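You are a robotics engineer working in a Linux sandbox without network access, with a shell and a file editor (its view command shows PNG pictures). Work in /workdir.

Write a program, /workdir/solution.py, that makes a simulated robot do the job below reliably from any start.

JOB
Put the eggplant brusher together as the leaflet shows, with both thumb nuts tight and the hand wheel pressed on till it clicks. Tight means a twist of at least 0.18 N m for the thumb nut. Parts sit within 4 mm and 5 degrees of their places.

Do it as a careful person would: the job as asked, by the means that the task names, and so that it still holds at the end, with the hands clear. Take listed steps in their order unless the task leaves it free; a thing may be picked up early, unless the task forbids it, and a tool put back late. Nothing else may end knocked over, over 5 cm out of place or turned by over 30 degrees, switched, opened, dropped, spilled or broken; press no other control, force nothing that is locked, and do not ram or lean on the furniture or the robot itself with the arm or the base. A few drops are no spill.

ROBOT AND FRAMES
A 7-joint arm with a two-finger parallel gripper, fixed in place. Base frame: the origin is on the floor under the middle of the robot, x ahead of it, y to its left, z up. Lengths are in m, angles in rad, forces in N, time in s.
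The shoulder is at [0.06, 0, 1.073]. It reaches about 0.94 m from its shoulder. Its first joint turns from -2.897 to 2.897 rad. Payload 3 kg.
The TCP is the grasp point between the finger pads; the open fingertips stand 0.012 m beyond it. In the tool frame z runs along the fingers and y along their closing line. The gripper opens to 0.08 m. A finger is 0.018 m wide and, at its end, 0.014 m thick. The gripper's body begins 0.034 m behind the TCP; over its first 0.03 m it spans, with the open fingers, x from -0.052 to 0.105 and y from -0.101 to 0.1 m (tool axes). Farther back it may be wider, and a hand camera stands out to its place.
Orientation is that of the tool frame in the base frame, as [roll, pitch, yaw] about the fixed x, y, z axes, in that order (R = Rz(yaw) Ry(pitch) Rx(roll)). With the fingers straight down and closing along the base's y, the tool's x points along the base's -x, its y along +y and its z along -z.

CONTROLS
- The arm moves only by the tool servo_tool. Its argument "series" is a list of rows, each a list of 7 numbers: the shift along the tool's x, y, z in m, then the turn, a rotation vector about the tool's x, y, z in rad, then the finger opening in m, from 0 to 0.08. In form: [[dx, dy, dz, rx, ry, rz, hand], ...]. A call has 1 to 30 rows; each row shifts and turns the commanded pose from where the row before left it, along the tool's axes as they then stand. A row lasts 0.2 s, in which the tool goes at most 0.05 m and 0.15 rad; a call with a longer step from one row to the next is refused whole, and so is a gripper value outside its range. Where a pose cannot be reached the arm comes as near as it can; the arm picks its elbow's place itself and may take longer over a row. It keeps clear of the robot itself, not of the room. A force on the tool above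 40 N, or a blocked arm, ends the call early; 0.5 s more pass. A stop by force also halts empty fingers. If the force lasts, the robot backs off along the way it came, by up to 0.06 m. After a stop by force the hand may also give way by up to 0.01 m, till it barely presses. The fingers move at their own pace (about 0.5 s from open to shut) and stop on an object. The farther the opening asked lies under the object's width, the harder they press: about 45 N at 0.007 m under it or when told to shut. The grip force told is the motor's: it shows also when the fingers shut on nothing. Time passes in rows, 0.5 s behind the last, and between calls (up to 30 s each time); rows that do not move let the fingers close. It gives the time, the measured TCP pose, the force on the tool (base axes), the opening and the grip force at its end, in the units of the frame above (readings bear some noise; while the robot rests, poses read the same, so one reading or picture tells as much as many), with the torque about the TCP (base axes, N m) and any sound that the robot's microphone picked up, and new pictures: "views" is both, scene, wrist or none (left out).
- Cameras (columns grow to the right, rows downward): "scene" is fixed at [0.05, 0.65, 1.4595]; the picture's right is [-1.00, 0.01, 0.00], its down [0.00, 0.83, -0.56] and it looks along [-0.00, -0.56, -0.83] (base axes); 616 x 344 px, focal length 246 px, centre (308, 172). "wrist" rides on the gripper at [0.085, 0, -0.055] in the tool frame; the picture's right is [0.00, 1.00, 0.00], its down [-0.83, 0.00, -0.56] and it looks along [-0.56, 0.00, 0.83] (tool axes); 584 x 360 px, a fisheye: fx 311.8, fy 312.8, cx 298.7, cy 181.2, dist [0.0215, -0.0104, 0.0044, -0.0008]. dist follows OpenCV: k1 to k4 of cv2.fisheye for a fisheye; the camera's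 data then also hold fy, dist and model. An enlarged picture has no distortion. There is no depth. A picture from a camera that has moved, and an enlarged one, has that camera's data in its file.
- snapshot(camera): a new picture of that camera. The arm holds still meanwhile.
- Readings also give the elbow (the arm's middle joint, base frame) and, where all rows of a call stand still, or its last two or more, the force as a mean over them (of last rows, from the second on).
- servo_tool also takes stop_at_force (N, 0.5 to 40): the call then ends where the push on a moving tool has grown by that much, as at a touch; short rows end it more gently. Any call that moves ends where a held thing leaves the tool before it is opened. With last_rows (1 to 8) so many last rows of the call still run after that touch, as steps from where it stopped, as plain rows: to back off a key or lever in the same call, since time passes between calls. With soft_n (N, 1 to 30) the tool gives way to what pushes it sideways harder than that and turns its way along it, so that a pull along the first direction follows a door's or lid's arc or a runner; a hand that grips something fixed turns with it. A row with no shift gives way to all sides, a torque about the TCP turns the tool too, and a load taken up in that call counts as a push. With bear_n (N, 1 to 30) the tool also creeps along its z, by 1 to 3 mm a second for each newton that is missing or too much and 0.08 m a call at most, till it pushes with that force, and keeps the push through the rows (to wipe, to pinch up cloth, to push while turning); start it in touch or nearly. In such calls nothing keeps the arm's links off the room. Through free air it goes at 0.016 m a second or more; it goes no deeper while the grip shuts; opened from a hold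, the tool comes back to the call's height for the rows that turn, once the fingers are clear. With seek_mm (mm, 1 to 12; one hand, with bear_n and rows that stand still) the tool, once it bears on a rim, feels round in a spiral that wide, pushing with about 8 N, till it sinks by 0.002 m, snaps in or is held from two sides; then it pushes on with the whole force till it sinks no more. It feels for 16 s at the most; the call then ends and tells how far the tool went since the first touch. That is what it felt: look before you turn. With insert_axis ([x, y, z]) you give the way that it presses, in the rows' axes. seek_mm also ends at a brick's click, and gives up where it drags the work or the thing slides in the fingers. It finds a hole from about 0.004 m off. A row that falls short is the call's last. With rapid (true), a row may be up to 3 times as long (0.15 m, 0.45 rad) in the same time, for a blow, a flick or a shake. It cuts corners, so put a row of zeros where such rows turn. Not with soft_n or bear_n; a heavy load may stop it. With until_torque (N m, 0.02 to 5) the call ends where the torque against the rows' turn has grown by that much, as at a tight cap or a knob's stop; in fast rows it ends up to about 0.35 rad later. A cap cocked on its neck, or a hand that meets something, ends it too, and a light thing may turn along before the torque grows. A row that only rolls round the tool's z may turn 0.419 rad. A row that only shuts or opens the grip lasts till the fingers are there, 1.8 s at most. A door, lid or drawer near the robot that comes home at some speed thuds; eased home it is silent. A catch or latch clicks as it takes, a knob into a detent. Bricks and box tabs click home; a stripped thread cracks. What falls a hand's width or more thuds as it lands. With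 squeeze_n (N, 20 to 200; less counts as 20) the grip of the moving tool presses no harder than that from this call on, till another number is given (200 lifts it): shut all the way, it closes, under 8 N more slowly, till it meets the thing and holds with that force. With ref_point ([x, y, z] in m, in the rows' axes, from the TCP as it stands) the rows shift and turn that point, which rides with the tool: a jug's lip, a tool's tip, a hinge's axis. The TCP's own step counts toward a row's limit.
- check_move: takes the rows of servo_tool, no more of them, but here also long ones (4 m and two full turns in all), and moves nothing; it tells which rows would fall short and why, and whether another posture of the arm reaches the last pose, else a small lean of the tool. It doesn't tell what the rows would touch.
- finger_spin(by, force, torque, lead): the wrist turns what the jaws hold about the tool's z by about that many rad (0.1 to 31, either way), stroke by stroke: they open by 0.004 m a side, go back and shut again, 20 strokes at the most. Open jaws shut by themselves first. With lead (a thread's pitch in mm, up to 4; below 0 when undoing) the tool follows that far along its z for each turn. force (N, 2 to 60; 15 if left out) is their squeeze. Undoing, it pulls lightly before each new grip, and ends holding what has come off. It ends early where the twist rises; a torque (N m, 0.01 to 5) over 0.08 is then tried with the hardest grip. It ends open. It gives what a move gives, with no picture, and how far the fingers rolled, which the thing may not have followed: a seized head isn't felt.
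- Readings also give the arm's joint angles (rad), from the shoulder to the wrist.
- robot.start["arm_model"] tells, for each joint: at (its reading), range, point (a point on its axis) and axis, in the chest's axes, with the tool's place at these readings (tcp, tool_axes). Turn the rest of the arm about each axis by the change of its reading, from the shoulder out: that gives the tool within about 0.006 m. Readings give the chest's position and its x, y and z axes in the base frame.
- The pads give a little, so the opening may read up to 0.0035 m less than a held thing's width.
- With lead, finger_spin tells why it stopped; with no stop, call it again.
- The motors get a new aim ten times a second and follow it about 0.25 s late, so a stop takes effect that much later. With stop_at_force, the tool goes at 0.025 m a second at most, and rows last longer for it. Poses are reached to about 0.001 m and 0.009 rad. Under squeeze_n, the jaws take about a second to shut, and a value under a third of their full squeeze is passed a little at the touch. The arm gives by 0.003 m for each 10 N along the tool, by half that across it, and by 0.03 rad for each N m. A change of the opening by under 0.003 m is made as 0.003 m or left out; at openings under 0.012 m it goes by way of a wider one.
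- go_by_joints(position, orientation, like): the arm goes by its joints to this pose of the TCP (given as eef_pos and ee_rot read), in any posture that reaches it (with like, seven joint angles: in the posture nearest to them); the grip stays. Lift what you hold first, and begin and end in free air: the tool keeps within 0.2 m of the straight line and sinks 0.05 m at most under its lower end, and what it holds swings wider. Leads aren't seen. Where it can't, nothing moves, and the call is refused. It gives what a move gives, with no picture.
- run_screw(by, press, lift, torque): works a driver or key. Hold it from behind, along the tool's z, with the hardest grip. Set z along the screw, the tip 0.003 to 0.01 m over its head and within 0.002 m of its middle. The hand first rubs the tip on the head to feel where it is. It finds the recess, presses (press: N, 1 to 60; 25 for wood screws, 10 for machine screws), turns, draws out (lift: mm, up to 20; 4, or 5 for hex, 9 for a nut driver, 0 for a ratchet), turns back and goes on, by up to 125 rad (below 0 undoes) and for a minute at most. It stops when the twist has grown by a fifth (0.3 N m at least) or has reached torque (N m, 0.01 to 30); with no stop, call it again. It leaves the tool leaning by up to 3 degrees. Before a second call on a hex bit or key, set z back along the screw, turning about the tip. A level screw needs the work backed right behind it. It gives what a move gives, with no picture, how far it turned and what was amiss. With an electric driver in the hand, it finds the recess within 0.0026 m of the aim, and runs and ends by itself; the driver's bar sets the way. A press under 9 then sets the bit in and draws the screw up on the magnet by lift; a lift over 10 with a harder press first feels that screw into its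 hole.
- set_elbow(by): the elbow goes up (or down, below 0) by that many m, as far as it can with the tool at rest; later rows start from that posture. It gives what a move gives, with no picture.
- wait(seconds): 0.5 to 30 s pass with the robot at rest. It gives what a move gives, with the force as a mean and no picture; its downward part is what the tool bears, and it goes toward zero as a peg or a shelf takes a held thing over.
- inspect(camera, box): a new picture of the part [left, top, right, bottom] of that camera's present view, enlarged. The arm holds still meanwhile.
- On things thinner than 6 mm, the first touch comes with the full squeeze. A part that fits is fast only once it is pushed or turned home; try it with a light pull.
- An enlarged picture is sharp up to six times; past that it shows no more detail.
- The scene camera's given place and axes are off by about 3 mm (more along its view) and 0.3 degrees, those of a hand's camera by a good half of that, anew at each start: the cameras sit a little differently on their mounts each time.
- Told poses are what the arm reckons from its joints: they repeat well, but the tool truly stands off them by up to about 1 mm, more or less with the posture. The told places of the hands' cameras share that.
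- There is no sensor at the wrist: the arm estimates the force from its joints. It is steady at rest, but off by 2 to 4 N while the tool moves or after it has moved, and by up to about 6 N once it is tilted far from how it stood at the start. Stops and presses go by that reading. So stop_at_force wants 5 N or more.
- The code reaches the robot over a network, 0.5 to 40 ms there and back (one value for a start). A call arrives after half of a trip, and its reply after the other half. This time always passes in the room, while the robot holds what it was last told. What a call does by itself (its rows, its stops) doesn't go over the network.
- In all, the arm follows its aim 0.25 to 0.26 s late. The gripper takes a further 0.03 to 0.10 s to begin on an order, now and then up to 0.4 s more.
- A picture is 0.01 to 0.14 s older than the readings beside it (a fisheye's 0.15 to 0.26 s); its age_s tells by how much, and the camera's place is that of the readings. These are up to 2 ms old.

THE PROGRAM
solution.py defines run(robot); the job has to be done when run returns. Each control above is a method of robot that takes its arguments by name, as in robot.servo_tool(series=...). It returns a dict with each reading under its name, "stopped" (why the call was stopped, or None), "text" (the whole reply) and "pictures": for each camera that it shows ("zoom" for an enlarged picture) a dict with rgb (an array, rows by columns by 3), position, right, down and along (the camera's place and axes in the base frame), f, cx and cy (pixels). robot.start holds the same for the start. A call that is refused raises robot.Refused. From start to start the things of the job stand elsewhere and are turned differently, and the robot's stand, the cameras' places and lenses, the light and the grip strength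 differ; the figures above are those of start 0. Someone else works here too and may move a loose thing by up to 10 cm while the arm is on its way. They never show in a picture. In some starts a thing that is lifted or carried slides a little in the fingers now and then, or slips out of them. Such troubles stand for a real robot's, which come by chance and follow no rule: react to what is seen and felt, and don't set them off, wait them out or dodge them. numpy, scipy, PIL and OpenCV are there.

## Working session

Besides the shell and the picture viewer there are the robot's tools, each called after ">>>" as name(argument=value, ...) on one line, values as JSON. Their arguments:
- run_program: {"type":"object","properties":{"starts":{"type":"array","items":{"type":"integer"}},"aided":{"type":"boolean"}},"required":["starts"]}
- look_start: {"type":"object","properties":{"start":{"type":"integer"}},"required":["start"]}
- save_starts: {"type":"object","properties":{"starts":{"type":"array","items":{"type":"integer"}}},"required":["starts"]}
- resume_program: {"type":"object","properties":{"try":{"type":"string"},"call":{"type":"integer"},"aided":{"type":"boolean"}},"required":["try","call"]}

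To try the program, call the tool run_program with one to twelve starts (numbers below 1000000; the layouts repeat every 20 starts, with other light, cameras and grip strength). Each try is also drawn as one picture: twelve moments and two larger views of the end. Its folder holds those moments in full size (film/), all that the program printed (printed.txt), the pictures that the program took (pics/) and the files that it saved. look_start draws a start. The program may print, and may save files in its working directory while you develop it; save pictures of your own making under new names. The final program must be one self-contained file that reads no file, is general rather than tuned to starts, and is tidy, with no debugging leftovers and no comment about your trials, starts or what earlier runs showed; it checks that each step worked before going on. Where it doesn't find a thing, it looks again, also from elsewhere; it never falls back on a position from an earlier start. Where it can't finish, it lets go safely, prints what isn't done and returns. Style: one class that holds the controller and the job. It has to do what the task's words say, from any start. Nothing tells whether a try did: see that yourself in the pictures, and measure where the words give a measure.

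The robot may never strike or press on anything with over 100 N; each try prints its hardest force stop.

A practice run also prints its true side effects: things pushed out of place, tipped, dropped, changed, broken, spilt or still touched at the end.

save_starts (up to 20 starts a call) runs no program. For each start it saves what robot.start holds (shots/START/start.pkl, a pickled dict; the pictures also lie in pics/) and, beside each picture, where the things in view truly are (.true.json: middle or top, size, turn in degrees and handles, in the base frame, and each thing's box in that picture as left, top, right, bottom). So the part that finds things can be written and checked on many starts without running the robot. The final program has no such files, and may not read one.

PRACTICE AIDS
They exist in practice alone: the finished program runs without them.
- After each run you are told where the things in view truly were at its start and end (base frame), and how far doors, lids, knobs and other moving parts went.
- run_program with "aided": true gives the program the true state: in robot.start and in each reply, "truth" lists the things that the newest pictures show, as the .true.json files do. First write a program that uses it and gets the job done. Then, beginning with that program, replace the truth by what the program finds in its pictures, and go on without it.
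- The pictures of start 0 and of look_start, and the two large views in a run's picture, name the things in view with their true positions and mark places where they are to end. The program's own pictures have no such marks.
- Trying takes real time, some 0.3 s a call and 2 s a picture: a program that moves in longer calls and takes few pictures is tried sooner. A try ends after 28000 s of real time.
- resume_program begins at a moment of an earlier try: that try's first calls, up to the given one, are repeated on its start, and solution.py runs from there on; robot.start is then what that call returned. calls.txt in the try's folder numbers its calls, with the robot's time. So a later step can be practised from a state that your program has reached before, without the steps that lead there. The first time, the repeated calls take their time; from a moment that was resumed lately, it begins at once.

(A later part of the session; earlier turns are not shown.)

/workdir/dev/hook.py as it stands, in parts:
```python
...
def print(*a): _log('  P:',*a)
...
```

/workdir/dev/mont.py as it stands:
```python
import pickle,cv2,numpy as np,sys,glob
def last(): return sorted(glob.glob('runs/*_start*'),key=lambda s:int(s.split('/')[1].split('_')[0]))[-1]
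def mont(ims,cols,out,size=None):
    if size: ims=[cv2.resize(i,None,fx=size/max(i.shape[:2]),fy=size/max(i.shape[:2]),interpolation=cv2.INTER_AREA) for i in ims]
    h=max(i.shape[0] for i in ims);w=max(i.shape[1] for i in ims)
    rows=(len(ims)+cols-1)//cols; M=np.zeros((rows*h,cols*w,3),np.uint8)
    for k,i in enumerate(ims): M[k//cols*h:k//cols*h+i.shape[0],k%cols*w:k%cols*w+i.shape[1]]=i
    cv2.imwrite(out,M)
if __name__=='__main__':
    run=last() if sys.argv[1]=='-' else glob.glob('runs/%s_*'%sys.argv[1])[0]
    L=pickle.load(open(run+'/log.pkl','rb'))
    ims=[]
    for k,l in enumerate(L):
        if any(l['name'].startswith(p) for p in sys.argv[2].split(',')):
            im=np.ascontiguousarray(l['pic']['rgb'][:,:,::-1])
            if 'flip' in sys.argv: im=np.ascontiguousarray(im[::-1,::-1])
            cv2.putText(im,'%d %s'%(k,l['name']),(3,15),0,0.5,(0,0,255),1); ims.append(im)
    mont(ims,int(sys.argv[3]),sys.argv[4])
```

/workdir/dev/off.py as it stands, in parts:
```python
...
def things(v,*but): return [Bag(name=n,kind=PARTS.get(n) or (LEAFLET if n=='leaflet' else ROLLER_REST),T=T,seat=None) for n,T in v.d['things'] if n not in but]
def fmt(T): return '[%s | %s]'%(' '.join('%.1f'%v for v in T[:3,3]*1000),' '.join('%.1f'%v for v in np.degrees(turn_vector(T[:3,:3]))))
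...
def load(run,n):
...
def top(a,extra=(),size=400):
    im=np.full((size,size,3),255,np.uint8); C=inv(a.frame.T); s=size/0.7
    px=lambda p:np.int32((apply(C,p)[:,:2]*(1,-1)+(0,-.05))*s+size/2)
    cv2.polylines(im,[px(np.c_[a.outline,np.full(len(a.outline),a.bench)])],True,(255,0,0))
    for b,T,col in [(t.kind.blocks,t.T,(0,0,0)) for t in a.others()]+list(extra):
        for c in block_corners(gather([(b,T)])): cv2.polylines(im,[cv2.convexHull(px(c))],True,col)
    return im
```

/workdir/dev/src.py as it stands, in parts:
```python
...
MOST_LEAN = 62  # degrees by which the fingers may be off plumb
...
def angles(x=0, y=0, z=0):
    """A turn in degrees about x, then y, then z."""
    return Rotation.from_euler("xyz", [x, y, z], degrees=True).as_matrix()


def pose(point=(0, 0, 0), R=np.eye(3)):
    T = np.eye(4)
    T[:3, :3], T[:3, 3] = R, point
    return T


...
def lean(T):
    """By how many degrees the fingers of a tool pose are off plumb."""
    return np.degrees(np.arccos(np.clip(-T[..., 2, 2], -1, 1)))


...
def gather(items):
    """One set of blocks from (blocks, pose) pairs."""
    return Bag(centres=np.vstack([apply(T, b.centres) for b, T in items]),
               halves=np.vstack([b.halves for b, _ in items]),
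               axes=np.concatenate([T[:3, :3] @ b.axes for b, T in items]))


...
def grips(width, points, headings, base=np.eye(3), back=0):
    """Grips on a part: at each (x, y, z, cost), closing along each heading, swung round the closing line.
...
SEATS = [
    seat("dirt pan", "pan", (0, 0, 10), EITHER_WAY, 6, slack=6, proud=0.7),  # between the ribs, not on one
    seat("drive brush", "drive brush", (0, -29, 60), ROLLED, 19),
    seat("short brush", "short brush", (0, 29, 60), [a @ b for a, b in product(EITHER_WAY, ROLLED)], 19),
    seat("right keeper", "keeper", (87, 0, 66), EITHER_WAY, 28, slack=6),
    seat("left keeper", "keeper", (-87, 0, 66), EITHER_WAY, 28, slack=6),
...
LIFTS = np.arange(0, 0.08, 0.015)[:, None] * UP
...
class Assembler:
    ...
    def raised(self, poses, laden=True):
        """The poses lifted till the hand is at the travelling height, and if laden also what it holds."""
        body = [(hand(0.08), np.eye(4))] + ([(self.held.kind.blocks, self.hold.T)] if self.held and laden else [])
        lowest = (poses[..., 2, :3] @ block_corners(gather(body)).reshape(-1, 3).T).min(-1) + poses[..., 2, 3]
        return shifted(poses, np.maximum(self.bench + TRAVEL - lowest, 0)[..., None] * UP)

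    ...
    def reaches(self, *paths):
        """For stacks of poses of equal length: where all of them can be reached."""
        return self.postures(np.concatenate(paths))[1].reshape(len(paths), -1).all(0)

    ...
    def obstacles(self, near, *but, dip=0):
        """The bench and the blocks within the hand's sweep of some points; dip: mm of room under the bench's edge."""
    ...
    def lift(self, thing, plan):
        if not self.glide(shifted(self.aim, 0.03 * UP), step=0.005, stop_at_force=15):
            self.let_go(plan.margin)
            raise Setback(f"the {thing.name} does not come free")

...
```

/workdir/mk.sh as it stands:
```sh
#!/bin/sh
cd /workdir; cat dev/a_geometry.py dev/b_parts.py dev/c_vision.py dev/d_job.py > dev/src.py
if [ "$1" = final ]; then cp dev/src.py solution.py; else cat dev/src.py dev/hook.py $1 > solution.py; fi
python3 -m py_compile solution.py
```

View /workdir/runs/069_start452/film.png

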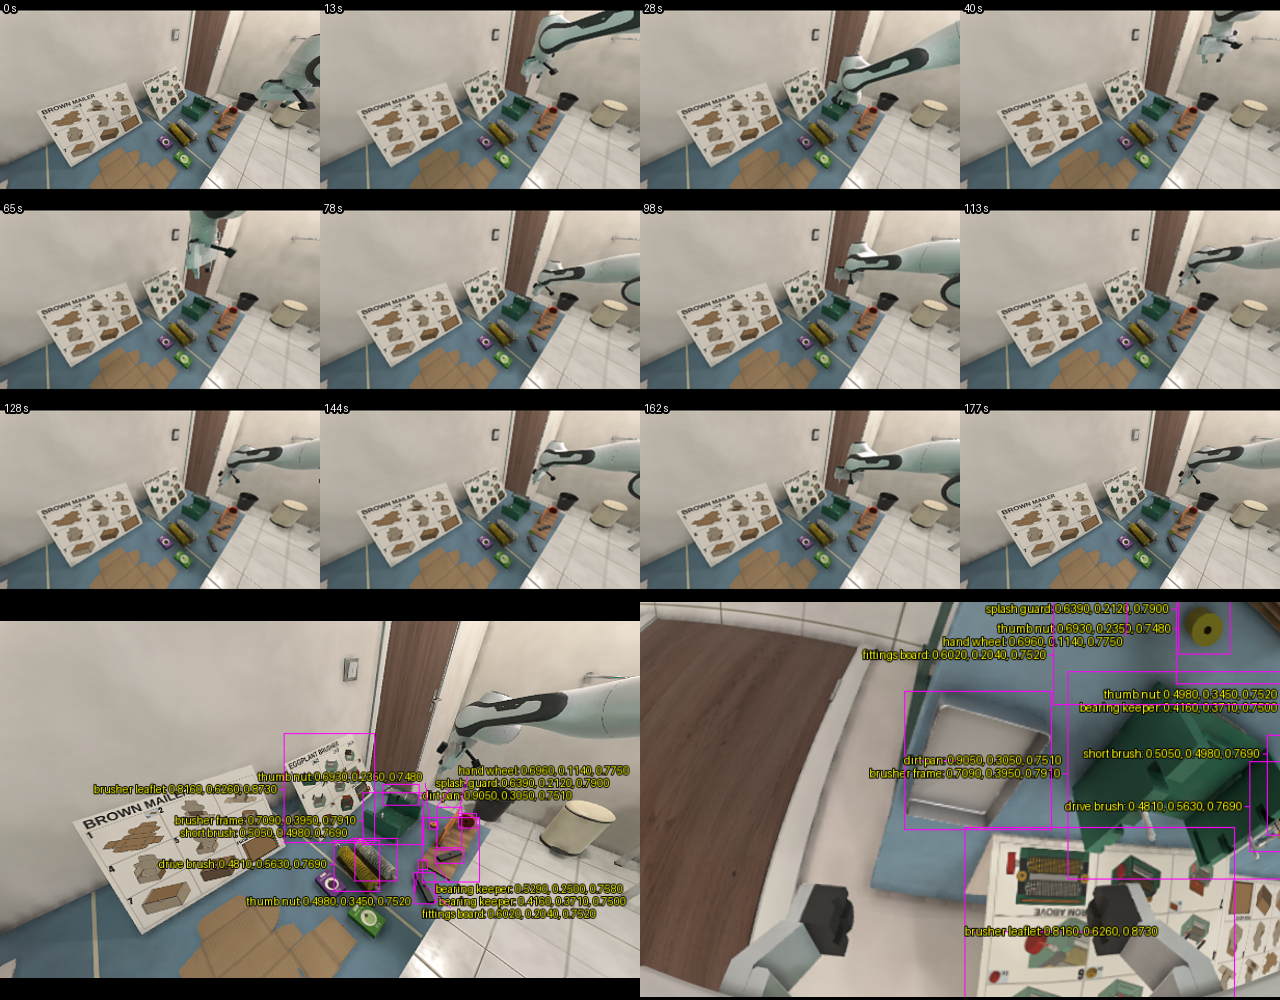

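```bash
cd /workdir; cat dev/b_parts.py; cat dev/off.py; cat dev/pan_t.py
```

```text
# ---------------------------------------------------------------- the hand and the parts

def fingers(opening):
    half = opening / MM / 2
    return [row for s in (1, -1) for row in ((-9, 9, s * half, s * (half + 14), -10, 12),
                                             (-10, 10, s * (half + 4), s * (half + 21), -20, -10),
                                             (-11, 11, s * (half + 8), s * (half + 27), -36, -20))]


def hand(opening):
    return blocks(fingers(opening) + [(-20, 20, -102, 102, -115, -35), (-53, -20, -17, 17, -90, -45),
                                      (20, 75, -7, 7, -105, -68), (72, 111, -16, 16, -92, -48),
                                      (-50, 50, -50, 50, -260, -95)])


def grips(width, points, headings, base=np.eye(3), back=0):
    """Grips on a part: at each (x, y, z, cost), closing along each heading, swung round the closing line.

    back: how far the TCP stays short of the point, along the fingers.
    """
    swings = [0, 8, -8] + [s * a for a in range(15, 180, 15) for s in (1, -1)] + [180]
    turns = [base @ angles(z=heading) @ angles(y=swing) @ DOWN for heading, swing in product(headings, swings)]
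    return [(drawn(x, y, z, R) @ drawn(0, 0, -back), cost, width * MM) for (x, y, z, cost), R in product(points, turns)]


def part(colour, painted, bulk, spacing, steel=(), holes=(), rests=(np.eye(3),), yaws=180, axis=None, twin=None,
         props=(), holds=(), crisp_from=-99, steady=0, fewest=1, sag=0, slide=0):
    """A kind of thing: its solids (painted in its colour, or bare steel), its blocks and its edge points.

    spacing, fewest: how far apart its edge points are, and how many the shortest edge has.
    rests: the ways it can lie, best first. props: ways it may lean on something after a fall.
    axis: 0 or 2 if it is round about its x or z.
    twin: the turn that makes it look almost the same. holds: its grips.
    crisp_from: the height under which its edges are too rounded to measure by.
    steady: from how many degrees of tilt it falls back onto its rest.
    sag, slide: how far it may hang over sideways in the fingers (degrees), and slide along its y (mm).
    """
    solids = list(painted) + list(steel)
    samples, bare = [], []
    for owner, edges in [(s, s.edges) for s in solids] + [(None, h) for h in holes]:
        for a, b, first, second in edges:
            n = max(fewest, int(norm(b - a) / (spacing * MM)))
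            points = a + (np.arange(n)[:, None] + 0.5) / n * (b - a)
            points = points[points[:, 2] > crisp_from * MM]
            for other in solids:
                if owner is not None and other is not owner:
                    points = points[(other.offsets - points @ other.normals.T).min(1) < -0.4 * MM]
            samples += [(p, unit(b - a), first, second) for p in points]
            bare += [any(owner is s for s in steel)] * len(points)
    points, tangents, first, second = np.array(samples).transpose(1, 0, 2)
    corners = np.vstack([s.corners for s in solids])
    low, high = corners.min(0), corners.max(0)
    return Bag(colour=colour, colours={colour}, solids=solids, painted=painted, blocks=blocks(bulk), corners=corners,
               middle=(low + high) / 2, size=(high - low).max(), height=(high - low)[2],
               rests=rests, props=props, steady=steady, yaws=yaws, axis=axis, twin=twin, sag=sag, slide=slide,
               points=points, tangents=tangents, bare=np.array(bare), first=first, second=second,
               sharp=(first * second).sum(1) < 0.7, grips=np.array([g[0] for g in holds]),
               costs=np.array([g[1] for g in holds], float), widths=np.array([g[2] for g in holds]))


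def joined(kind, other, at):
    """How a kind of thing looks with another one seated on it."""
    def placed(solids):
        return [Bag(corners=apply(at, s.corners), normals=s.normals @ R.T,
                    offsets=s.offsets + s.normals @ R.T @ at[:3, 3]) for s in solids]

    R = at[:3, :3]
    whole = Bag(**vars(kind))
    whole.colours = kind.colours | other.colours
    whole.solids, whole.painted = kind.solids + placed(other.solids), kind.painted + placed(other.painted)
    added = dict(points=apply(at, other.points), tangents=other.tangents @ R.T, first=other.first @ R.T,
                 second=other.second @ R.T, sharp=other.sharp, bare=np.ones_like(other.bare))
    for name, rows in added.items():
        setattr(whole, name, np.concatenate([getattr(kind, name), rows]))
    return whole


def frame_part():
    solids, bulk = [box(-96, 96, -70, 70, 0, 10)], [(-96, 96, -70, 70, 0, 10)]
    for s in (1, -1):
        solids += [box(s * 78, s * 96, -70, 55.5, 10, 55), box(s * 78, s * 96, 55.5, 70, 10, 30),
                   box(s * 84, s * 96, 55.5, 64.5, 30, 74), box(s * 78, s * 96, 64.5, 70, 30, 74)]
        solids += [box(s * 78, s * 96, a, b, 55, 74) for a, b in ((-70, -35.7), (-22.3, 22.3), (35.7, 55.5))]
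        solids += [box(s * 93, s * 96, y - 6.7, y + 6.7, 55, 74) for y in (-29, 29) if (s, y) != (1, -29)]
        bulk += [(s * 78, s * 96, -70, 55.5, 0, 74), (s * 84, s * 96, 55.5, 70, 0, 74),
                 (s * 78, s * 84, 64.5, 70, 0, 74), (s * 84, s * 90, -3, 3, 74, 102), (-50, 50, s * 46, s * 50, 10, 14)]
    studs = [cylinder(3, 74, 102, centre=(x, 0), sides=12) for x in (87, -87)]
    holds = grips(18, [(x, y, 70, 0) for x in (87, -87) for y in (-61, 0, 61)], (90, 270))
    return part("green", solids, bulk, 3, steel=studs, twin=pose(R=angles(z=180)), crisp_from=1, holds=holds)


def pan_part():
    outline = [(70, -41), (70, 41), (66.5, 44.5), (-66.5, 44.5), (-70, 41), (-70, -41), (-66.5, -44.5), (66.5, -44.5)]
    bulk = [(-70.5, 70.5, -44.5, 44.5, 0, 1)]
    holds = []
    for s in (1, -1):
        bulk += [(-70.5, 70.5, s * 43.5, s * 44.5, 0, 22), (s * 69.5, s * 70.5, -44.5, 44.5, 0, 22)]
        holds += grips(3, [(x, s * 44, z, abs(x) / 2 + 3 * (z - 17)) for x in (0, 15, -15, 30, -30, 45, -45)
                           for z in (17, 20)], (0, 180))
        holds += grips(3, [(s * 70, y, 19, 25 + abs(y) / 2) for y in (0, 20, -20)], (90, 270))
    props = tuple(angles(s * x, s * y) for x, y in ((35, 0), (75, 0), (0, 30), (25, 25), (25, -25)) for s in (1, -1))
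    return part("white", [prism(outline, 0, 22)], bulk, 2, props=props, holds=holds, crisp_from=21.5, sag=5)


def brush_part(colour, end):
    driven = end > 107
    steel = [cylinder(5, -92, end, ALONG_X, sides=16)] + [cylinder(8, 97.5, 107.5, ALONG_X, sides=16)] * driven
    bulk = [(-72, 72, -y, y, -z, z) for y, z in ((20.7, 6), (18.5, 12), (12, 18.5), (6, 20.7))]
    points = [(x, 0, z, abs(x) / 2 + z - 3) for x in (0, 15, -15, 30, -30, 45, -45) for z in (3, 6)]
    holds = [g for roll in (0, 10, -10, 20, -20, 30, -30) for g in grips(
        41, [(*angles(x=roll) @ p[:3], p[3]) for p in points], (0, 180), base=angles(x=roll))]
    return part(colour, [cylinder(20.7, -72, 72, ALONG_X)], bulk + [(-92, end, -5, 5, -5, 5)], 3, steel=steel,
                axis=0, twin=pose(R=angles(z=180)) if driven else None, holds=holds)


def keeper_part():
    bulk = [(-9, 9, -45, 45, 8, 20), (-5, 5, 24.2, 33.8, 0, 8), (-5, 5, -33.8, -24.2, 0, 8)]
    along = (0, 6, -6, 14, -14, 22, -22, 30, -30, 38, -38)
    holds = grips(18, [(0, y, z, abs(y) + 2 * abs(z - 20.5)) for y in along for z in (10, 16, 20.5)], (90, 270))
    holds += grips(18, [(0, y, 4, 20 + abs(y)) for y in along[:7]], (90, 270))
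    holds += grips(12, [(x, y, 14, 20) for x in (8, -8) for y in (0, 10, -10)], (0, 180), base=angles(x=90))
    holds += grips(67.6, [(0, 0, z, 30) for z in (-2, -5)], (0, 180))  # over both lugs
    return part("dark", [box(*row) for row in bulk], bulk, 1.5, yaws=360, holes=[hole(4, 20, 1), hole(4, 8, -1)],
                rests=(np.eye(3), angles(x=90), angles(y=90), angles(y=180)),
                twin=drawn(0, 0, 28, angles(y=180)), holds=holds, slide=47)


def nut_part():
    bulk = [(-13.3, 13.3, -6, 6, 4, 16), (-6, 6, -13.3, 13.3, 4, 16), (-10, 10, -10, 10, 4, 16), (-7, 7, -7, 7, 0, 4)]
    holds = [g for z, back, cost in ((10, 6, 0), (10, 9, 8), (5, 9, 20))
             for g in grips(26.5, [(0, 0, z, cost)], range(0, 360, 10), back=back)]
    return part("brass", [cylinder(13.2, 4, 16), cylinder(8, 0, 4)], bulk, 1.5, yaws=360, axis=2, holds=holds,
                rests=(np.eye(3), angles(y=90), angles(y=180), angles(y=45)),
                steady=15, holes=[hole(3.3, 16, 1), hole(3.3, 0, -1)], twin=drawn(0, 0, 20, angles(y=180)))


def wheel_part():
    bulk = [(0, 19, -y, y, -z, z) for y, z in ((27, 9), (23.5, 16), (16, 23.5), (9, 27))]
    places = (9, 2, 0), (13, 2, 5), (5, 2, 5), (13, 6, 15), (5, 6, 15)
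    holds = [g for roll, (x, back, cost) in product(range(0, 360, 15), places)
             for g in grips(53.5, [(x, 0, 0, cost)], (0, 180), angles(x=roll), back)]
    return part("red", [cylinder(26.8, 0, 16, ALONG_X, sides=32), cylinder(24, 16, 19, ALONG_X, sides=32)], bulk, 2,
                rests=(np.eye(3), angles(y=-90), angles(y=90)), yaws=360, holes=[hole(5.1, 0, -1, ALONG_X)],
                axis=0, twin=drawn(19, 0, 0, angles(z=180)), holds=holds, steady=8)


def guard_part():
    bulk = [(-83, 83, -2.5, 2.5, 0, 85)]
    places = list(product((*range(-65, 66, 20), 75, -75), (72, 79)))
    holds = [g for side, heading in ((-1, 0), (1, 180))  # held off its middle, the camera sees one end whole
             for g in grips(5, [(side * x, 0, z, abs(x - 35) / 2 + z - 72) for x, z in places], [heading])]
    return part("orange", [box(-82.6, 82.6, -2.45, 2.45, 0.3, 84.7)], bulk, 4, fewest=20,
                rests=(np.eye(3), angles(x=90)), holds=holds)


def plain_part(colour, bulk):
    return part(colour, [box(*bulk[0])], bulk, 5)


ALONG_X = np.array([[0.0, 0, 1], [1, 0, 0], [0, 1, 0]])
PARTS = {
    "frame": frame_part(),
    "guard": guard_part(),
    "wheel": wheel_part(),
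    "drive brush": brush_part("yellow", 122.5),
    "short brush": brush_part("white", 92),
    "pan": pan_part(),
    "keeper": keeper_part(),
    "nut": nut_part(),
    "board": plain_part("wood", [(-165, 165, -47, 47, 0, 8), (-59, 59, 23, 39, 0, 24), (115, 145, -28, 20, 0, 18)]),
    "packet": plain_part("print", [(-26, 26, -40, 40, 0, 18)]),
}
WRIST = blocks([(-80, 80, -80, 80, -75, 75)])
LEAFLET = plain_part("any", [(-215, 215, 0, 6, 0, 315)])
ROLLER_REST = plain_part("wood", [(-75, 75, -58, 58, 0, 13)])


def seat(name, kind, point, turns, depth, way=(0, 0, -1), slant=MOST_LEAN, slack=4, proud=3):
    """A place on the frame: the poses that a part may take there, and the way and depth by which it goes in.

    slant: how far the fingers may be off plumb there. slack: how far short the hand may bring it.
    proud: how far short it may be seen to sit in the end.
    """
    return Bag(name=name, kind=PARTS[kind], poses=np.array([drawn(*point, R) for R in turns]),
               depth=depth * MM, way=np.array(way, float), entry=np.array(way) * -(depth + 8) * MM,
               slant=slant, slack=slack * MM, proud=proud * MM)


def off_line(seat, T):
    """How far a pose on the frame lies off the line along which a part enters its seat."""
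    return norm(np.cross((T - seat.poses[0])[:3, 3], seat.way))


EITHER_WAY = [angles(z=0), angles(z=180)]
ROLLED = [angles(x=a) for a in range(-40, 41, 10)]
ANY_HEADING = [angles(z=a) for a in range(0, 360, 30)]
SEATS = [
    seat("dirt pan", "pan", (0, 0, 10), EITHER_WAY, 6, slack=6, proud=0.7),  # between the ribs, not on one
    seat("drive brush", "drive brush", (0, -29, 60), ROLLED, 19),
    seat("short brush", "short brush", (0, 29, 60), [a @ b for a, b in product(EITHER_WAY, ROLLED)], 19),
    seat("right keeper", "keeper", (87, 0, 66), EITHER_WAY, 28, slack=6),
    seat("left keeper", "keeper", (-87, 0, 66), EITHER_WAY, 28, slack=6),
    seat("right thumb nut", "nut", (87, 0, 86), ANY_HEADING, 16, slant=4, slack=11),
    seat("left thumb nut", "nut", (-87, 0, 86), ANY_HEADING, 16, slant=4, slack=11),
    seat("hand wheel", "wheel", (107.5, -29, 60), [angles(x=a) for a in range(0, 360, 15)], 15, (-1, 0, 0), slack=10),
    seat("splash guard", "guard", (0, 60, 30), EITHER_WAY, 44, slack=6),
]
KIT = ["frame", "guard", "board", "wheel", "drive brush", "short brush", "pan", "keeper", "keeper", "nut", "nut",
       "packet", "packet"]

import pickle,glob,sys,os,time; sys.path.insert(0,'/workdir/dev')
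exec(''.join(open('/workdir/dev/%s.py'%n).read() for n in('a_geometry','b_parts','c_vision','d_job')))
from mont import mont
def raw(run): return pickle.load(open(glob.glob('/workdir/runs/%s*'%run)[0]+'/views.pkl','rb'))
def view_of(d):
    t=d['told']; v=make_view(dict(rgb=d['rgb'],position=t[:3,3],right=t[:3,0],down=t[:3,1],along=t[:3,2],f=d['f'],cx=d['centre'][0]+.5,cy=d['centre'][1]+.5),d['gains'],inv(t)@d['T'],d['near']); v.d=d; return v
def views(run,lo=0,hi=1e9): return [view_of(d) for d in raw(run) if 'rgb' in d and lo<=d['n']<=hi]
def things(v,*but): return [Bag(name=n,kind=PARTS.get(n) or (LEAFLET if n=='leaflet' else ROLLER_REST),T=T,seat=None) for n,T in v.d['things'] if n not in but]
def fmt(T): return '[%s | %s]'%(' '.join('%.1f'%v for v in T[:3,3]*1000),' '.join('%.1f'%v for v in np.degrees(turn_vector(T[:3,:3]))))
def draw(view,items):
    im=np.ascontiguousarray(view.rgb[:,:,::-1]).copy()
    for kind,T,col in items:
        for u in project(view,apply(T,kind.points[visible_edges(view,kind,T,[])])): cv2.circle(im,(int(u[0]*16),int(u[1]*16)),12,col,-1,cv2.LINE_AA,4)
    return im
def hsv(v): return cv2.cvtColor(cv2.GaussianBlur(v.rgb.astype(np.float32),(0,0),1.0)*v.d['gains'],cv2.COLOR_RGB2HSV)
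def load(run,n):
    d=pickle.load(open(glob.glob('/workdir/runs/%s*'%run)[0]+'/state_%d.pkl'%n,'rb')); st=pickle.load(open('/workdir/shots/0/start.pkl','rb'))
    a=Assembler(Bag(start=st)); d.pop('n')
    for t,(T,seat,home,dropped) in zip(a.things,d.pop('things')):
        t.T,t.home,t.dropped=T,home,dropped; t.seat=next((x for x in SEATS if x.name==seat),None)
        if t.seat: a.frame.kind=joined(a.frame.kind,t.kind,home)
    a.leaflet.T=d.pop('leaflet'); a.fixtures=[Bag(name='roller rest',kind=ROLLER_REST,T=T) for T in d.pop('fixtures')]
    a.area=hull(np.vstack([apply(t.T,t.kind.corners) for t in a.things[:-2] if t.T is not None])); d.setdefault('station',a.frame.T); d.setdefault('centre',d['station'][:3,3]); vars(a).update(d)
    if apply(inv(a.board.T),a.centre)[1]<0: a.board.T=a.board.T@pose(R=angles(z=180))
    return a
def top(a,extra=(),size=400):
    im=np.full((size,size,3),255,np.uint8); C=inv(a.frame.T); s=size/0.7
    px=lambda p:np.int32((apply(C,p)[:,:2]*(1,-1)+(0,-.05))*s+size/2)
    cv2.polylines(im,[px(np.c_[a.outline,np.full(len(a.outline),a.bench)])],True,(255,0,0))
    for b,T,col in [(t.kind.blocks,t.T,(0,0,0)) for t in a.others()]+list(extra):
        for c in block_corners(gather([(b,T)])): cv2.polylines(im,[cv2.convexHull(px(c))],True,col)
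    return im
exec(open('/workdir/dev/off.py').read())
def prep(run,n,lo,hi):
    a=load(run,n); vs=views(run,lo,hi)
    for v in vs: a.mark_field(v)
    return a,vs
def trial(run,n,lo,hi,ims):
    a,vs=prep(run,n,lo,hi); pan=a.things[6]; tr=vs[0].d['truth']['dirt pan'][0]
    for least in (SURE,FOUND):
        t0=time.time(); f=detect(vs,pan.kind,a.beside(pan),a.bench,LOOSE,np.arange(0,.1,.004),None,least,True)
        if f: break
    if not f: print(run,lo,hi,'none'); return
    print(run,lo,hi,'least',least,'score %.2f f%.2f q%.2f seen %.1f'%(f.score,f.filled,f.quality,f.seen),'err',np.round((apply(f.T,pan.kind.middle)-tr['centre'])*1000),'tilt %.0f/%.0f'%(np.degrees(np.arccos(f.T[2,2])),tr['tilt']),'%.0fs'%(time.time()-t0),flush=True)
    v=min(vs,key=lambda v:norm(project(v,f.T[:3,3])-v.centre)); ims.append(draw(v,[(pan.kind,f.T,(255,0,255))]))
if __name__=='__main__':
    ims=[]
    for a in [('056_start382',55,56,65),('056_start382',55,56,71),('056_start382',55,84,93),('056_start382',55,112,121),('056_start397',52,53,62),('056_start397',52,53,68),('056_start397',52,81,90),('056_start397',52,98,107),('056_start397',52,129,138),('056_start397',52,91,97)]: trial(*a,ims)
    mont(ims,5,'/workdir/v/a.png',360)
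```

```bash
cd /workdir; ./mk.sh; cat dev/hook.py | head -120; cat dev/x_pan.py; cat rs.sh
```

```text
# ======== development hook ========
import time as _time, pickle as _pickle, traceback as _tb, os as _os
_LOG=open('log.txt','w'); _N=[0]; _T0=_time.process_time(); _VIEWS=[]; _TRUTH={}
_NAME={'frame':'brusher frame','guard':'splash guard','wheel':'hand wheel','pan':'dirt pan','keeper':'bearing keeper','nut':'thumb nut','board':'fittings board','packet':'seed packet'}
def _log(*a): _LOG.write(" ".join(map(str,a))+"\n"); _LOG.flush()
def _fmt(T): return '[%s | %s]'%(' '.join('%.1f'%v for v in T[:3,3]*1000),' '.join('%.1f'%v for v in np.degrees(turn_vector(T[:3,:3]))))
def _draw(view,items,tag):
    im=np.ascontiguousarray(view.rgb[:,:,::-1]).copy()
    for kind,T,col in items:
        for u in project(view,apply(T,kind.points[visible_edges(view,kind,T,[])])): cv2.circle(im,(int(u[0]*16),int(u[1]*16)),14,col,-1,cv2.LINE_AA,4)
    _N[0]+=1; cv2.putText(im,'%d %s'%(_N[0],tag),(3,15),0,0.55,(0,0,255),2); cv2.imwrite('d%03d_%s.jpg'%(_N[0],tag.replace(' ','_')),im)
def _err(t):
    c=apply(t.T,t.kind.middle); tr=[x for x in _TRUTH.get(_NAME.get(t.name,t.name),[])]
    if not tr: return ''
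    x=min(tr,key=lambda x:norm(c-x['centre'])); return 'err %s'%np.round((c-x['centre'])*1000,1)
class _Robot:
    def __init__(s,r): s.r=r; s.start=r.start; s.Refused=r.Refused; s.n=0
    def __getattr__(s,name):
        def f(**k):
            s.n+=1
            try: rep=getattr(s.r,name)(**k)
            except s.r.Refused as e: _log('   #%d %s REFUSED %s'%(s.n,name,e)); raise
            if rep.get('truth'):
                d={}
                for t in rep['truth']:
                    if 'size' in t: d.setdefault(t['name'],[]).append(t)
                _TRUTH.update(d)
            if rep.get('stopped') and 'as much as was asked' not in rep['stopped']: _log('   #%d %s STOP %s'%(s.n,name,rep['stopped']))
            extra=[l for l in rep.get('text','').split('\n') if l.split(':')[0] not in('clock','eef_pos','ee_rot','force','ft_torque','finger_gap','finger_force','joint angles','elbow','chest position','chest axes',"joints allow a turn about the tool's z of",'stops so far','mean force','') and not l.startswith('stopped')]
            if name=='finger_spin': extra+=['j %s z %.4f gap %.1f'%(np.round(rep['joint angles'],2),rep['eef_pos'][2],rep['finger_gap']*1000)]+[l for l in rep['text'].split('\n') if l.startswith('joints allow')]
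            if extra and name not in('inspect','snapshot'): _log('   #%d %s: %s'%(s.n,name,' / '.join(extra)[:400]))
            return rep
        return f
_LAST=[]
def print(*a): _log('  P:',*a)
_oldso=Assembler.set_opening
def _so(s,o):
    n=s.robot.n; _oldso(s,o)
    if s.robot.n>n+1: _log('   #%d SLOW GRIP to %.1f: gap %.1f force %.0f'%(s.robot.n,o*1000,s.state['finger_gap']*1000,s.state['finger_force']))
Assembler.set_opening=_so
def _wrap(name,after=None,before=None,quiet=False):
    old=getattr(Assembler,name)
    def new(self,*a,**k):
        t=_time.process_time(); n=self.robot.n; b=before(self,*a) if before else None
        if not quiet and name not in('plan_seat','plan_ledge','plan_pry','plan_aside','plan_drag','plan_pull'): _LAST[:]=[]
        try: r=old(self,*a,**k)
        except Setback as e:
            _log('%s #%d-%d SETBACK %s'%(name,n,self.robot.n,e))
            if after and name in('locate','survey','confirm','still_there'): after(self,None,b,*a)
            raise
        x=after(self,r,b,*a) if after else ''
        if x is not None: _log(('  ' if quiet else '')+'%s #%d-%d %.1fs'%(name,n,self.robot.n,_time.process_time()-t),x)
        return r
    setattr(Assembler,name,new)
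def _drawall(s,t,tag):
    for v in _LAST: _draw(v,[(x.kind,x.T,(255,0,255) if x is t or t is None else (255,255,0)) for x in s.others() if x.name not in('leaflet','roller rest') and (t is None or x is t or not x.seat)],tag)
def _after_locate(s,r,b,t):
    _drawall(s,t,'loc '+t.name)
    return '%s tilt %.1f z %.1f %s d%d'%(t.name,np.degrees(np.arccos(min(t.T[2,2],1))),(t.T[2,3]-s.bench)*1000,_err(t),_N[0]) if t.T is not None else ''
def _after_survey(s,r,b,*a):
    _drawall(s,None,'survey')
    return ' '.join('%s:%s'%(t.name[:3],'?' if t.T is None else '%.0f'%norm(np.array(_err(t)[5:-1].split() or [0],float))) for t in s.things if not t.seat)+' d%d'%_N[0]
def _after_plan(s,p,b,t,*a):
    if t is s.held and p: return None
    return t.name+(' none' if not p else ' cost %.0f lean %.0f/%.0f at %s margin %.1f/%.1f'%(p.cost,lean(t.T@p.grip),lean(p.goal@p.grip),np.round(p.grip[:3,3]*1000),p.margin*1000,p.release*1000))
_FITS=[]
_oldfit=fit_edges
def fit_edges(*a,**k):
    r=_oldfit(*a,**k); _FITS.append(r); del _FITS[:-12]; return r
def _after_hold(s,r,b,*a):
    P=s.tool; T=P@b; now=P@s.hold.seen; d=inv(P)@now@inv(T)@P
    _draw(_LAST[-1],[(s.held.kind,T,(0,255,0)),(s.held.kind,now,(255,0,255))],'hold '+s.held.name)
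    return '%s gap %.1f %s q%.2f d%d'%('REF' if a else 'SLID' if norm(d[:3,3])>.0012 or norm(turn_vector(d[:3,:3]))>.03 else 'firm',s.state['finger_gap']*1000,_fmt(d),r,_N[0])
_FIT=[None]
def _after_rem(s,fit,b,t,views,spread):
    _FIT[0]=fit
    if fit.denied: return 'DENIED %s f%.2f q%.2f seen %.2f'%(t.name,fit.filled,fit.quality,fit.seen)
def _fs(): f=_FIT[0]; return 'q%.2f f%.2f seen %.2f d%d'%(f.quality,f.filled,f.seen,_N[0])
def _after_frame(s,r,b,*a):
    _draw(_LAST[-1],[(s.frame.kind,s.frame.T,(255,0,255))],'frame'); return _fmt(inv(b)@s.frame.T)+_fs()
def _after_there(s,r,b,t):
    _draw(_LAST[-1],[(t.kind,_FIT[0].T,(255,0,255))],'there'); return _fmt(inv(t.T)@_FIT[0].T)+_fs()
def _after_confirm(s,r,b,t,seat,home):
    if s.frame.T is None: return ''
    _drawall(s,t,'confirm '+t.name); x='%s %s %s'%(seat.name,_fmt(inv(s.frame.T@home)@_FIT[0].T),_fs())
    if not t.seat: _log('   '+x)
    return x
for _n,_f in dict(find_frame=None,calibrate=lambda s,r,b:'bench %.4f mount %s %s'%(s.bench,_fmt(s.mount),_err(s.frame)),survey=_after_survey,locate=_after_locate,plan_seat=_after_plan,plan_aside=_after_plan,plan_pry=lambda s,q,b,*a:q and 'cost %.0f rise %.0f roll %.0f at %s lean %.0f span %.0f'%(q.cost,q.rise,q.roll,np.round(q.pinch[:3,3]*1000),lean(q.T@q.grip),q.width*1000),plan_ledge=lambda s,r,b,*a:r and 'way %s lean %.0f'%(np.round(r.way*1000),lean(r.touch)),plan_drag=lambda s,r,b,*a:r and 'way %s lean %.0f cost %.0f'%(np.round(r.way*1000),lean(r.touch),r.cost),plan_pull=lambda s,r,b,*a:r and r.first and 'leeway %.1f at %s move %s'%(r.leeway*1000,np.round(r.first.grip[:3,3]*1000),_fmt(inv(s.frame.T)@r.first.move@s.frame.T)),shift_frame=lambda s,r,b,*a:_fmt(s.frame.T),fetch=lambda *a:None,lay_aside=lambda *a:None,pry=None,slot_in=lambda s,r,b,*a:'short %.1f'%(s.shortfall(*a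)*1000),draw_back=None,insert=lambda s,r,b,*a:'short %.1f force %s'%(s.shortfall(*a)*1000,s.state['force']),set_down=None,drag=None,tighten=None,press_on=lambda s,r,b,*a:'short %.1f force %s heard %s'%(s.shortfall(*a)*1000,s.state['force'],s.state.get('heard')),confirm=_after_confirm,recover=None).items():
    if hasattr(Assembler,_n): _wrap(_n,_f)
_wrap('check_hold',_after_hold,lambda s,*a:s.hold.seen,True); _wrap('sight_frame',_after_frame,lambda s,*a:s.frame.T,True); _wrap('still_there',_after_there,None,True); _wrap('remeasure',_after_rem,None,True)
_oldpic=Assembler.picture
def _pic(s,*a):
    v=_oldpic(s,*a)
    if v:
        _LAST.append(v)
        if KEEP: _VIEWS.append(dict(n=s.robot.n,T=v.T,told=v.told,f=v.f,centre=v.centre,rgb=v.rgb,near=v.near,tool=s.tool,gains=s.gains,held=s.held and (s.held.name,s.hold.T),things=[(t.name,t.T) for t in s.others()],load=[t.name for t in s.things if t.seat],outline=s.outline,bench=s.bench,truth=dict(_TRUTH)))
    return v
Assembler.picture=_pic
_oldfp=Assembler.fit_part
def _fp(s):
    seat=s.open_seats[0]
    if KEEP and not s.held:
        d={k:getattr(s,k) for k in('mount','bench','outline','station','centre','area','gains','camera','arm','chest','shoulder','lens','aim','opening')}
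        d['things']=[(t.T,t.seat and t.seat.name,t.home,t.dropped) for t in s.things]; d['leaflet']=s.leaflet.T; d['fixtures']=[f.T for f in s.fixtures]; d['n']=s.robot.n
        _pickle.dump(d,open('state_%d.pkl'%s.robot.n,'wb'))
    _log('--- %s try %d at #%d'%(seat.name,s.tries,s.robot.n))
    return _oldfp(s)
Assembler.fit_part=_fp
def _resume(robot,path):
    d=_pickle.load(open(path,'rb')); robot.start=dict(robot.start); robot.start.setdefault('arm_model',d['arm']); robot.start['pictures']={'wrist':d['lens']}; robot.start.setdefault('chest position',d['chest'])
    a=Assembler(robot); robot.n=d.pop('n')
    for t,(T,seat,home,dropped) in zip(a.things,d.pop('things')):
        t.T,t.home,t.dropped=T,home,dropped; t.seat=next((x for x in SEATS if x.name==seat),None)
        if t.seat: a.frame.kind=joined(a.frame.kind,t.kind,home)
    a.leaflet.T=d.pop('leaflet'); a.fixtures=[Bag(name='roller rest',kind=ROLLER_REST,T=T) for T in d.pop('fixtures')]
    a.area=hull(np.vstack([apply(t.T,t.kind.corners) for t in a.things[:-2] if t.T is not None])); d.setdefault('station',a.frame.T); d.setdefault('centre',d['station'][:3,3]); vars(a).update(d); a.set_up=lambda:None; return a
RESUME=None
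def run(robot):
    a=_resume(_Robot(robot),RESUME) if RESUME else Assembler(_Robot(robot))

# ---- experiment: drop parts in their first carry to the seat
_RNG=[]; _SEEN=set(); CHANCE=dict(pan=.3,keeper=.35,nut=.4,wheel=.7,guard=0); CHANCE['drive brush']=.45; CHANCE['short brush']=.45
_oldcarry=Assembler.carry; _oldcall=Assembler.call; _oldpres=Assembler.present
def _pres(s,seat,home):
    if not _RNG: _RNG.append(np.random.default_rng(int(abs(s.frame.T[0,3])*1e7)))
    rng=_RNG[0]
    if seat.name not in _SEEN and rng.random()<CHANCE[s.held.name]:
        def call(control,**k):
            if control=='servo_tool':
                n=len(k['series']); i=int(rng.integers(min(2,n-1),n)); _log('   DROP %s at row %d of %d'%(seat.name,i,n))
                o=min(s.hold.gap+.007,.08)
                k['series']=[r if j<i else r[:6]+[o] for j,r in enumerate((k['series']+[[0]*7]*4)[:min(i+4,30)])]
                del s.call; _oldcall(s,control,**k); s.aim=s.tool; s.lose_hold()
            return _oldcall(s,control,**k)
        s.call=call
    _SEEN.add(seat.name)
    return _oldpres(s,seat,home)
Assembler.present=_pres
CHANCE['pan']=1
Assembler.open_seats=property(lambda s:[x for x in SEATS[:1] if not any(t.seat is x for t in s.things)])
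#!/bin/sh
# rs.sh run call [extra]
cd /workdir; ./mk.sh $3; echo "
RESUME='$(ls -d /workdir/runs/$1* | head -1)/state_$2.pkl'" >> solution.py
```

>>> run_program(starts=[452,445], aided=true)

```text
start 452: the program ran to its end; ended at 982 s after 430 calls; force stops 0; side effects: none; picture: runs/070_start452/film.png
truly, at the start (base frame, m): brusher frame middle [0.709, 0.395, 0.791], turned -43.0 degrees; dirt pan middle [0.835, 0.253, 0.751], turned 45.0 degrees; drive brush middle [0.481, 0.563, 0.769], turned -57.0 degrees; short brush middle [0.505, 0.498, 0.769], turned -57.0 degrees; bearing keeper middle [0.529, 0.25, 0.758], turned 22.0 degrees; bearing keeper middle [0.416, 0.371, 0.75], turned -85.0 degrees; splash guard middle [0.639, 0.212, 0.79], turned -42.0 degrees; thumb nut middle [0.498, 0.345, 0.752], turned -133.0 degrees; thumb nut middle [0.693, 0.235, 0.748], turned -116.0 degrees; hand wheel middle [0.696, 0.114, 0.775], turned -132.0 degrees; fittings board middle [0.602, 0.204, 0.752], turned -42.0 degrees
truly, at the end (base frame, m): brusher frame middle [0.708, 0.394, 0.791], turned -43.0 degrees; dirt pan middle [0.707, 0.395, 0.761], turned -43.0 degrees; drive brush middle [0.698, 0.363, 0.801], turned -133.0 degrees; short brush middle [0.728, 0.416, 0.801], turned -133.0 degrees; bearing keeper middle [0.645, 0.453, 0.817], turned 137.0 degrees; bearing keeper middle [0.772, 0.336, 0.817], turned 137.0 degrees; splash guard middle [0.749, 0.439, 0.813], turned -43.0 degrees; thumb nut middle [0.772, 0.335, 0.835], turned 8.0 degrees; thumb nut middle [0.644, 0.454, 0.835], turned 25.0 degrees; hand wheel middle [0.773, 0.294, 0.801], turned 47.0 degrees; brusher leaflet middle [0.816, 0.626, 0.873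], turned -36.0 degrees; roller rest middle [0.486, 0.527, 0.747], turned -57.0 degrees; fittings board middle [0.602, 0.204, 0.752], turned -42.0 degrees; light switch rocker middle [1.111, 0.564, 1.243], turned to 7.0 degrees (shut -7.0, open 7.0)
truly, parts that move: brown mailer right inner wall turns from 90 (shut) to 0 (open) degrees: -0 at the start, -0 to -0 on the way, -0 at the end; brown mailer right wall top turns from 90 (shut) to 0 (open) degrees: -0 at the start, -0 to -0 on the way, -0 at the end; brown mailer right back ear turns from 90 (shut) to 0 (open) degrees: 0 at the start, 0 to 0 on the way, 0 at the end; brown mailer right outer wall turns from 90 (shut) to 0 (open) degrees: -0 at the start, -0 to -0 on the way, -0 at the end; light switch rocker turns from -7 (shut) to 7 (open) degrees: 7 at the start, 7 to 7 on the way, 7 at the end

start 445: the program ran to its end; ended at 1129 s after 528 calls; force stops 0; side effects: none; picture: runs/070_start445/film.png
truly, at the start (base frame, m): brusher frame middle [0.639, 0.369, 0.791], turned -50.0 degrees; dirt pan middle [0.78, 0.231, 0.751], turned 148.0 degrees; drive brush middle [0.451, 0.511, 0.769], turned -38.0 degrees; short brush middle [0.495, 0.456, 0.769], turned -38.0 degrees; bearing keeper middle [0.385, 0.33, 0.75], turned -88.0 degrees; bearing keeper middle [0.533, 0.332, 0.749], turned -117.0 degrees; splash guard middle [0.605, 0.195, 0.79], turned -45.0 degrees; thumb nut middle [0.566, 0.085, 0.748], turned -140.0 degrees; thumb nut middle [0.703, 0.052, 0.748], turned 55.0 degrees; hand wheel middle [0.657, 0.094, 0.775], turned -135.0 degrees
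truly, at the end (base frame, m): brusher frame middle [0.686, 0.348, 0.791], turned -44.0 degrees; dirt pan middle [0.686, 0.348, 0.761], turned -45.0 degrees; drive brush middle [0.677, 0.318, 0.801], turned -134.0 degrees; short brush middle [0.705, 0.37, 0.801], turned 46.0 degrees; bearing keeper middle [0.749, 0.287, 0.817], turned 136.0 degrees; bearing keeper middle [0.624, 0.409, 0.817], turned -45.0 degrees; splash guard middle [0.728, 0.391, 0.812], turned 136.0 degrees; thumb nut middle [0.748, 0.288, 0.835], turned -115.0 degrees; thumb nut middle [0.624, 0.409, 0.835], turned 109.0 degrees; hand wheel middle [0.75, 0.247, 0.801], turned -134.0 degrees; brusher leaflet middle [0.763, 0.595, 0.873], turned -55.0 degrees; fittings board middle [0.568, 0.189, 0.752], turned -45.0 degrees; roller rest middle [0.468, 0.477, 0.747], turned -38.0 degrees; light switch rocker middle [1.076, 0.529, 1.243], turned to 7.0 degrees (shut -7.0, open 7.0); second light switch rocker middle [1.095, 0.51, 1.243], turned to 7.0 degrees (shut -7.0, open 7.0)
truly, parts that move: light switch rocker turns from -7 (shut) to 7 (open) degrees: 7 at the start, 7 to 7 on the way, 7 at the end; brown mailer right inner wall turns from 90 (shut) to 0 (open) degrees: -0 at the start, -0 to -0 on the way, -0 at the end; brown mailer right wall top turns from 90 (shut) to 0 (open) degrees: -0 at the start, -0 to -0 on the way, -0 at the end; brown mailer right outer wall turns from 90 (shut) to 0 (open) degrees: -0 at the start, -0 to -0 on the way, -0 at the end; brown mailer right front ear turns from 90 (shut) to 0 (open) degrees: -0 at the start, -0 to -0 on the way, -0 at the end; second light switch rocker turns from -7 (shut) to 7 (open) degrees: 7 at the start, 7 to 7 on the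 way, 7 at the end
```

```bash
cd /workdir; export OMP_NUM_THREADS=1; ls runs/070_start452/state_*; ls dev/*.py | tr '\n' ' '; cat > dev/far1.py <<'E'
exec(open('/workdir/dev/off.py').read())
n=min(int(f.split('_')[-1][:-4]) for f in glob.glob('/workdir/runs/070_start452/state_*'))
a=load('070_start452',n); pan=a.things[6]; seat=SEATS[0]
print('shoulder',a.shoulder, 'pan',fmt(pan.T))
pan.T=pose([.905,.305,pan.T[2,3]],angles(z=46))
k=pan.kind; P=pan.T@k.grips; up=lean(P)<MOST_LEAN
P=P[up]; g=k.grips[up]; w=k.widths[up]
r1=a.reaches(P); r2=a.reaches(a.raised(P))
around=a.obstacles(pan.T[:3,3],pan); here=gather([(around,np.eye(4)),(k.blocks,pan.T)])
room=a.room(P,w+.005,here); lift=a.room(P,w+.005,around,LIFTS[1:])
print(len(P),r1.sum(),r2.sum(),(room>.0007).sum(),(lift>0).sum())
for i in np.flatnonzero(r1): print(np.round(g[i,:3,3]*1000),'lean %.0f'%lean(P[i]),r2[i],'room %.1f lift %.1f'%(room[i]*1000,lift[i]*1000))
cv2.imwrite('/workdir/v/a.png',top(a,size=600))
E
python3 dev/far1.py | head -70
```

```text
runs/070_start452/state_110.pkl
runs/070_start452/state_149.pkl
runs/070_start452/state_188.pkl
runs/070_start452/state_227.pkl
runs/070_start452/state_275.pkl
runs/070_start452/state_32.pkl
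runs/070_start452/state_340.pkl
runs/070_start452/state_382.pkl
runs/070_start452/state_71.pkl
dev/a_geometry.py dev/b_parts.py dev/base.py dev/c_vision.py dev/cs.py dev/cs2.py dev/d_job.py dev/e1.py dev/e2.py dev/ed.py dev/feas.py dev/final_a.py dev/final_b.py dev/final_c.py dev/fs.py dev/geo.py dev/gl.py dev/gp.py dev/gq.py dev/hb.py dev/hook.py dev/kp.py dev/kq.py dev/kq2.py dev/kq3.py dev/ks.py dev/ks2.py dev/kt.py dev/kt2.py dev/lay.py dev/lf.py dev/m1.py dev/m2.py dev/m3.py dev/m4.py dev/m5.py dev/m6.py dev/m7.py dev/mont.py dev/off.py dev/pan_t.py dev/pan_t0.py dev/pics.py dev/plot.py dev/sheet.py dev/show.py dev/sim.py dev/sim2.py dev/sim3.py dev/sk.py dev/src.py dev/sv.py dev/sv2.py dev/sv3.py dev/sv4.py dev/t1.py dev/t2.py dev/t3.py dev/t4.py dev/t5.py dev/t6.py dev/tg.py dev/th.py dev/tl.py dev/tv.py dev/vis.py dev/w1.py dev/w2.py dev/w3.py dev/w4.py dev/w5.py dev/x_collect.py dev/x_drag.py dev/x_drop.py dev/x_drops.py dev/x_nuts.py dev/x_pan.py dev/x_panonly.py dev/x_pry.py dev/x_setup.py dev/x_slow.py dev/x_spin.py dev/x_three.py dev/x_turn.py shoulder [0.06   0.     1.0732] pan [834.3 254.4 740.3 | 2.9 -0.6 45.6]
748 5 78 323 379
[-30.  44.  20.] lean 30 True room -34.0 lift -29.0
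[-45.  44.  20.] lean 30 True room -34.1 lift -24.8
[-45.  44.  20.] lean 60 True room -52.3 lift -46.3
[-70.  20.  19.] lean 45 True room -34.2 lift -30.6
[-70.  20.  19.] lean 45 True room -40.1 lift -35.0
```

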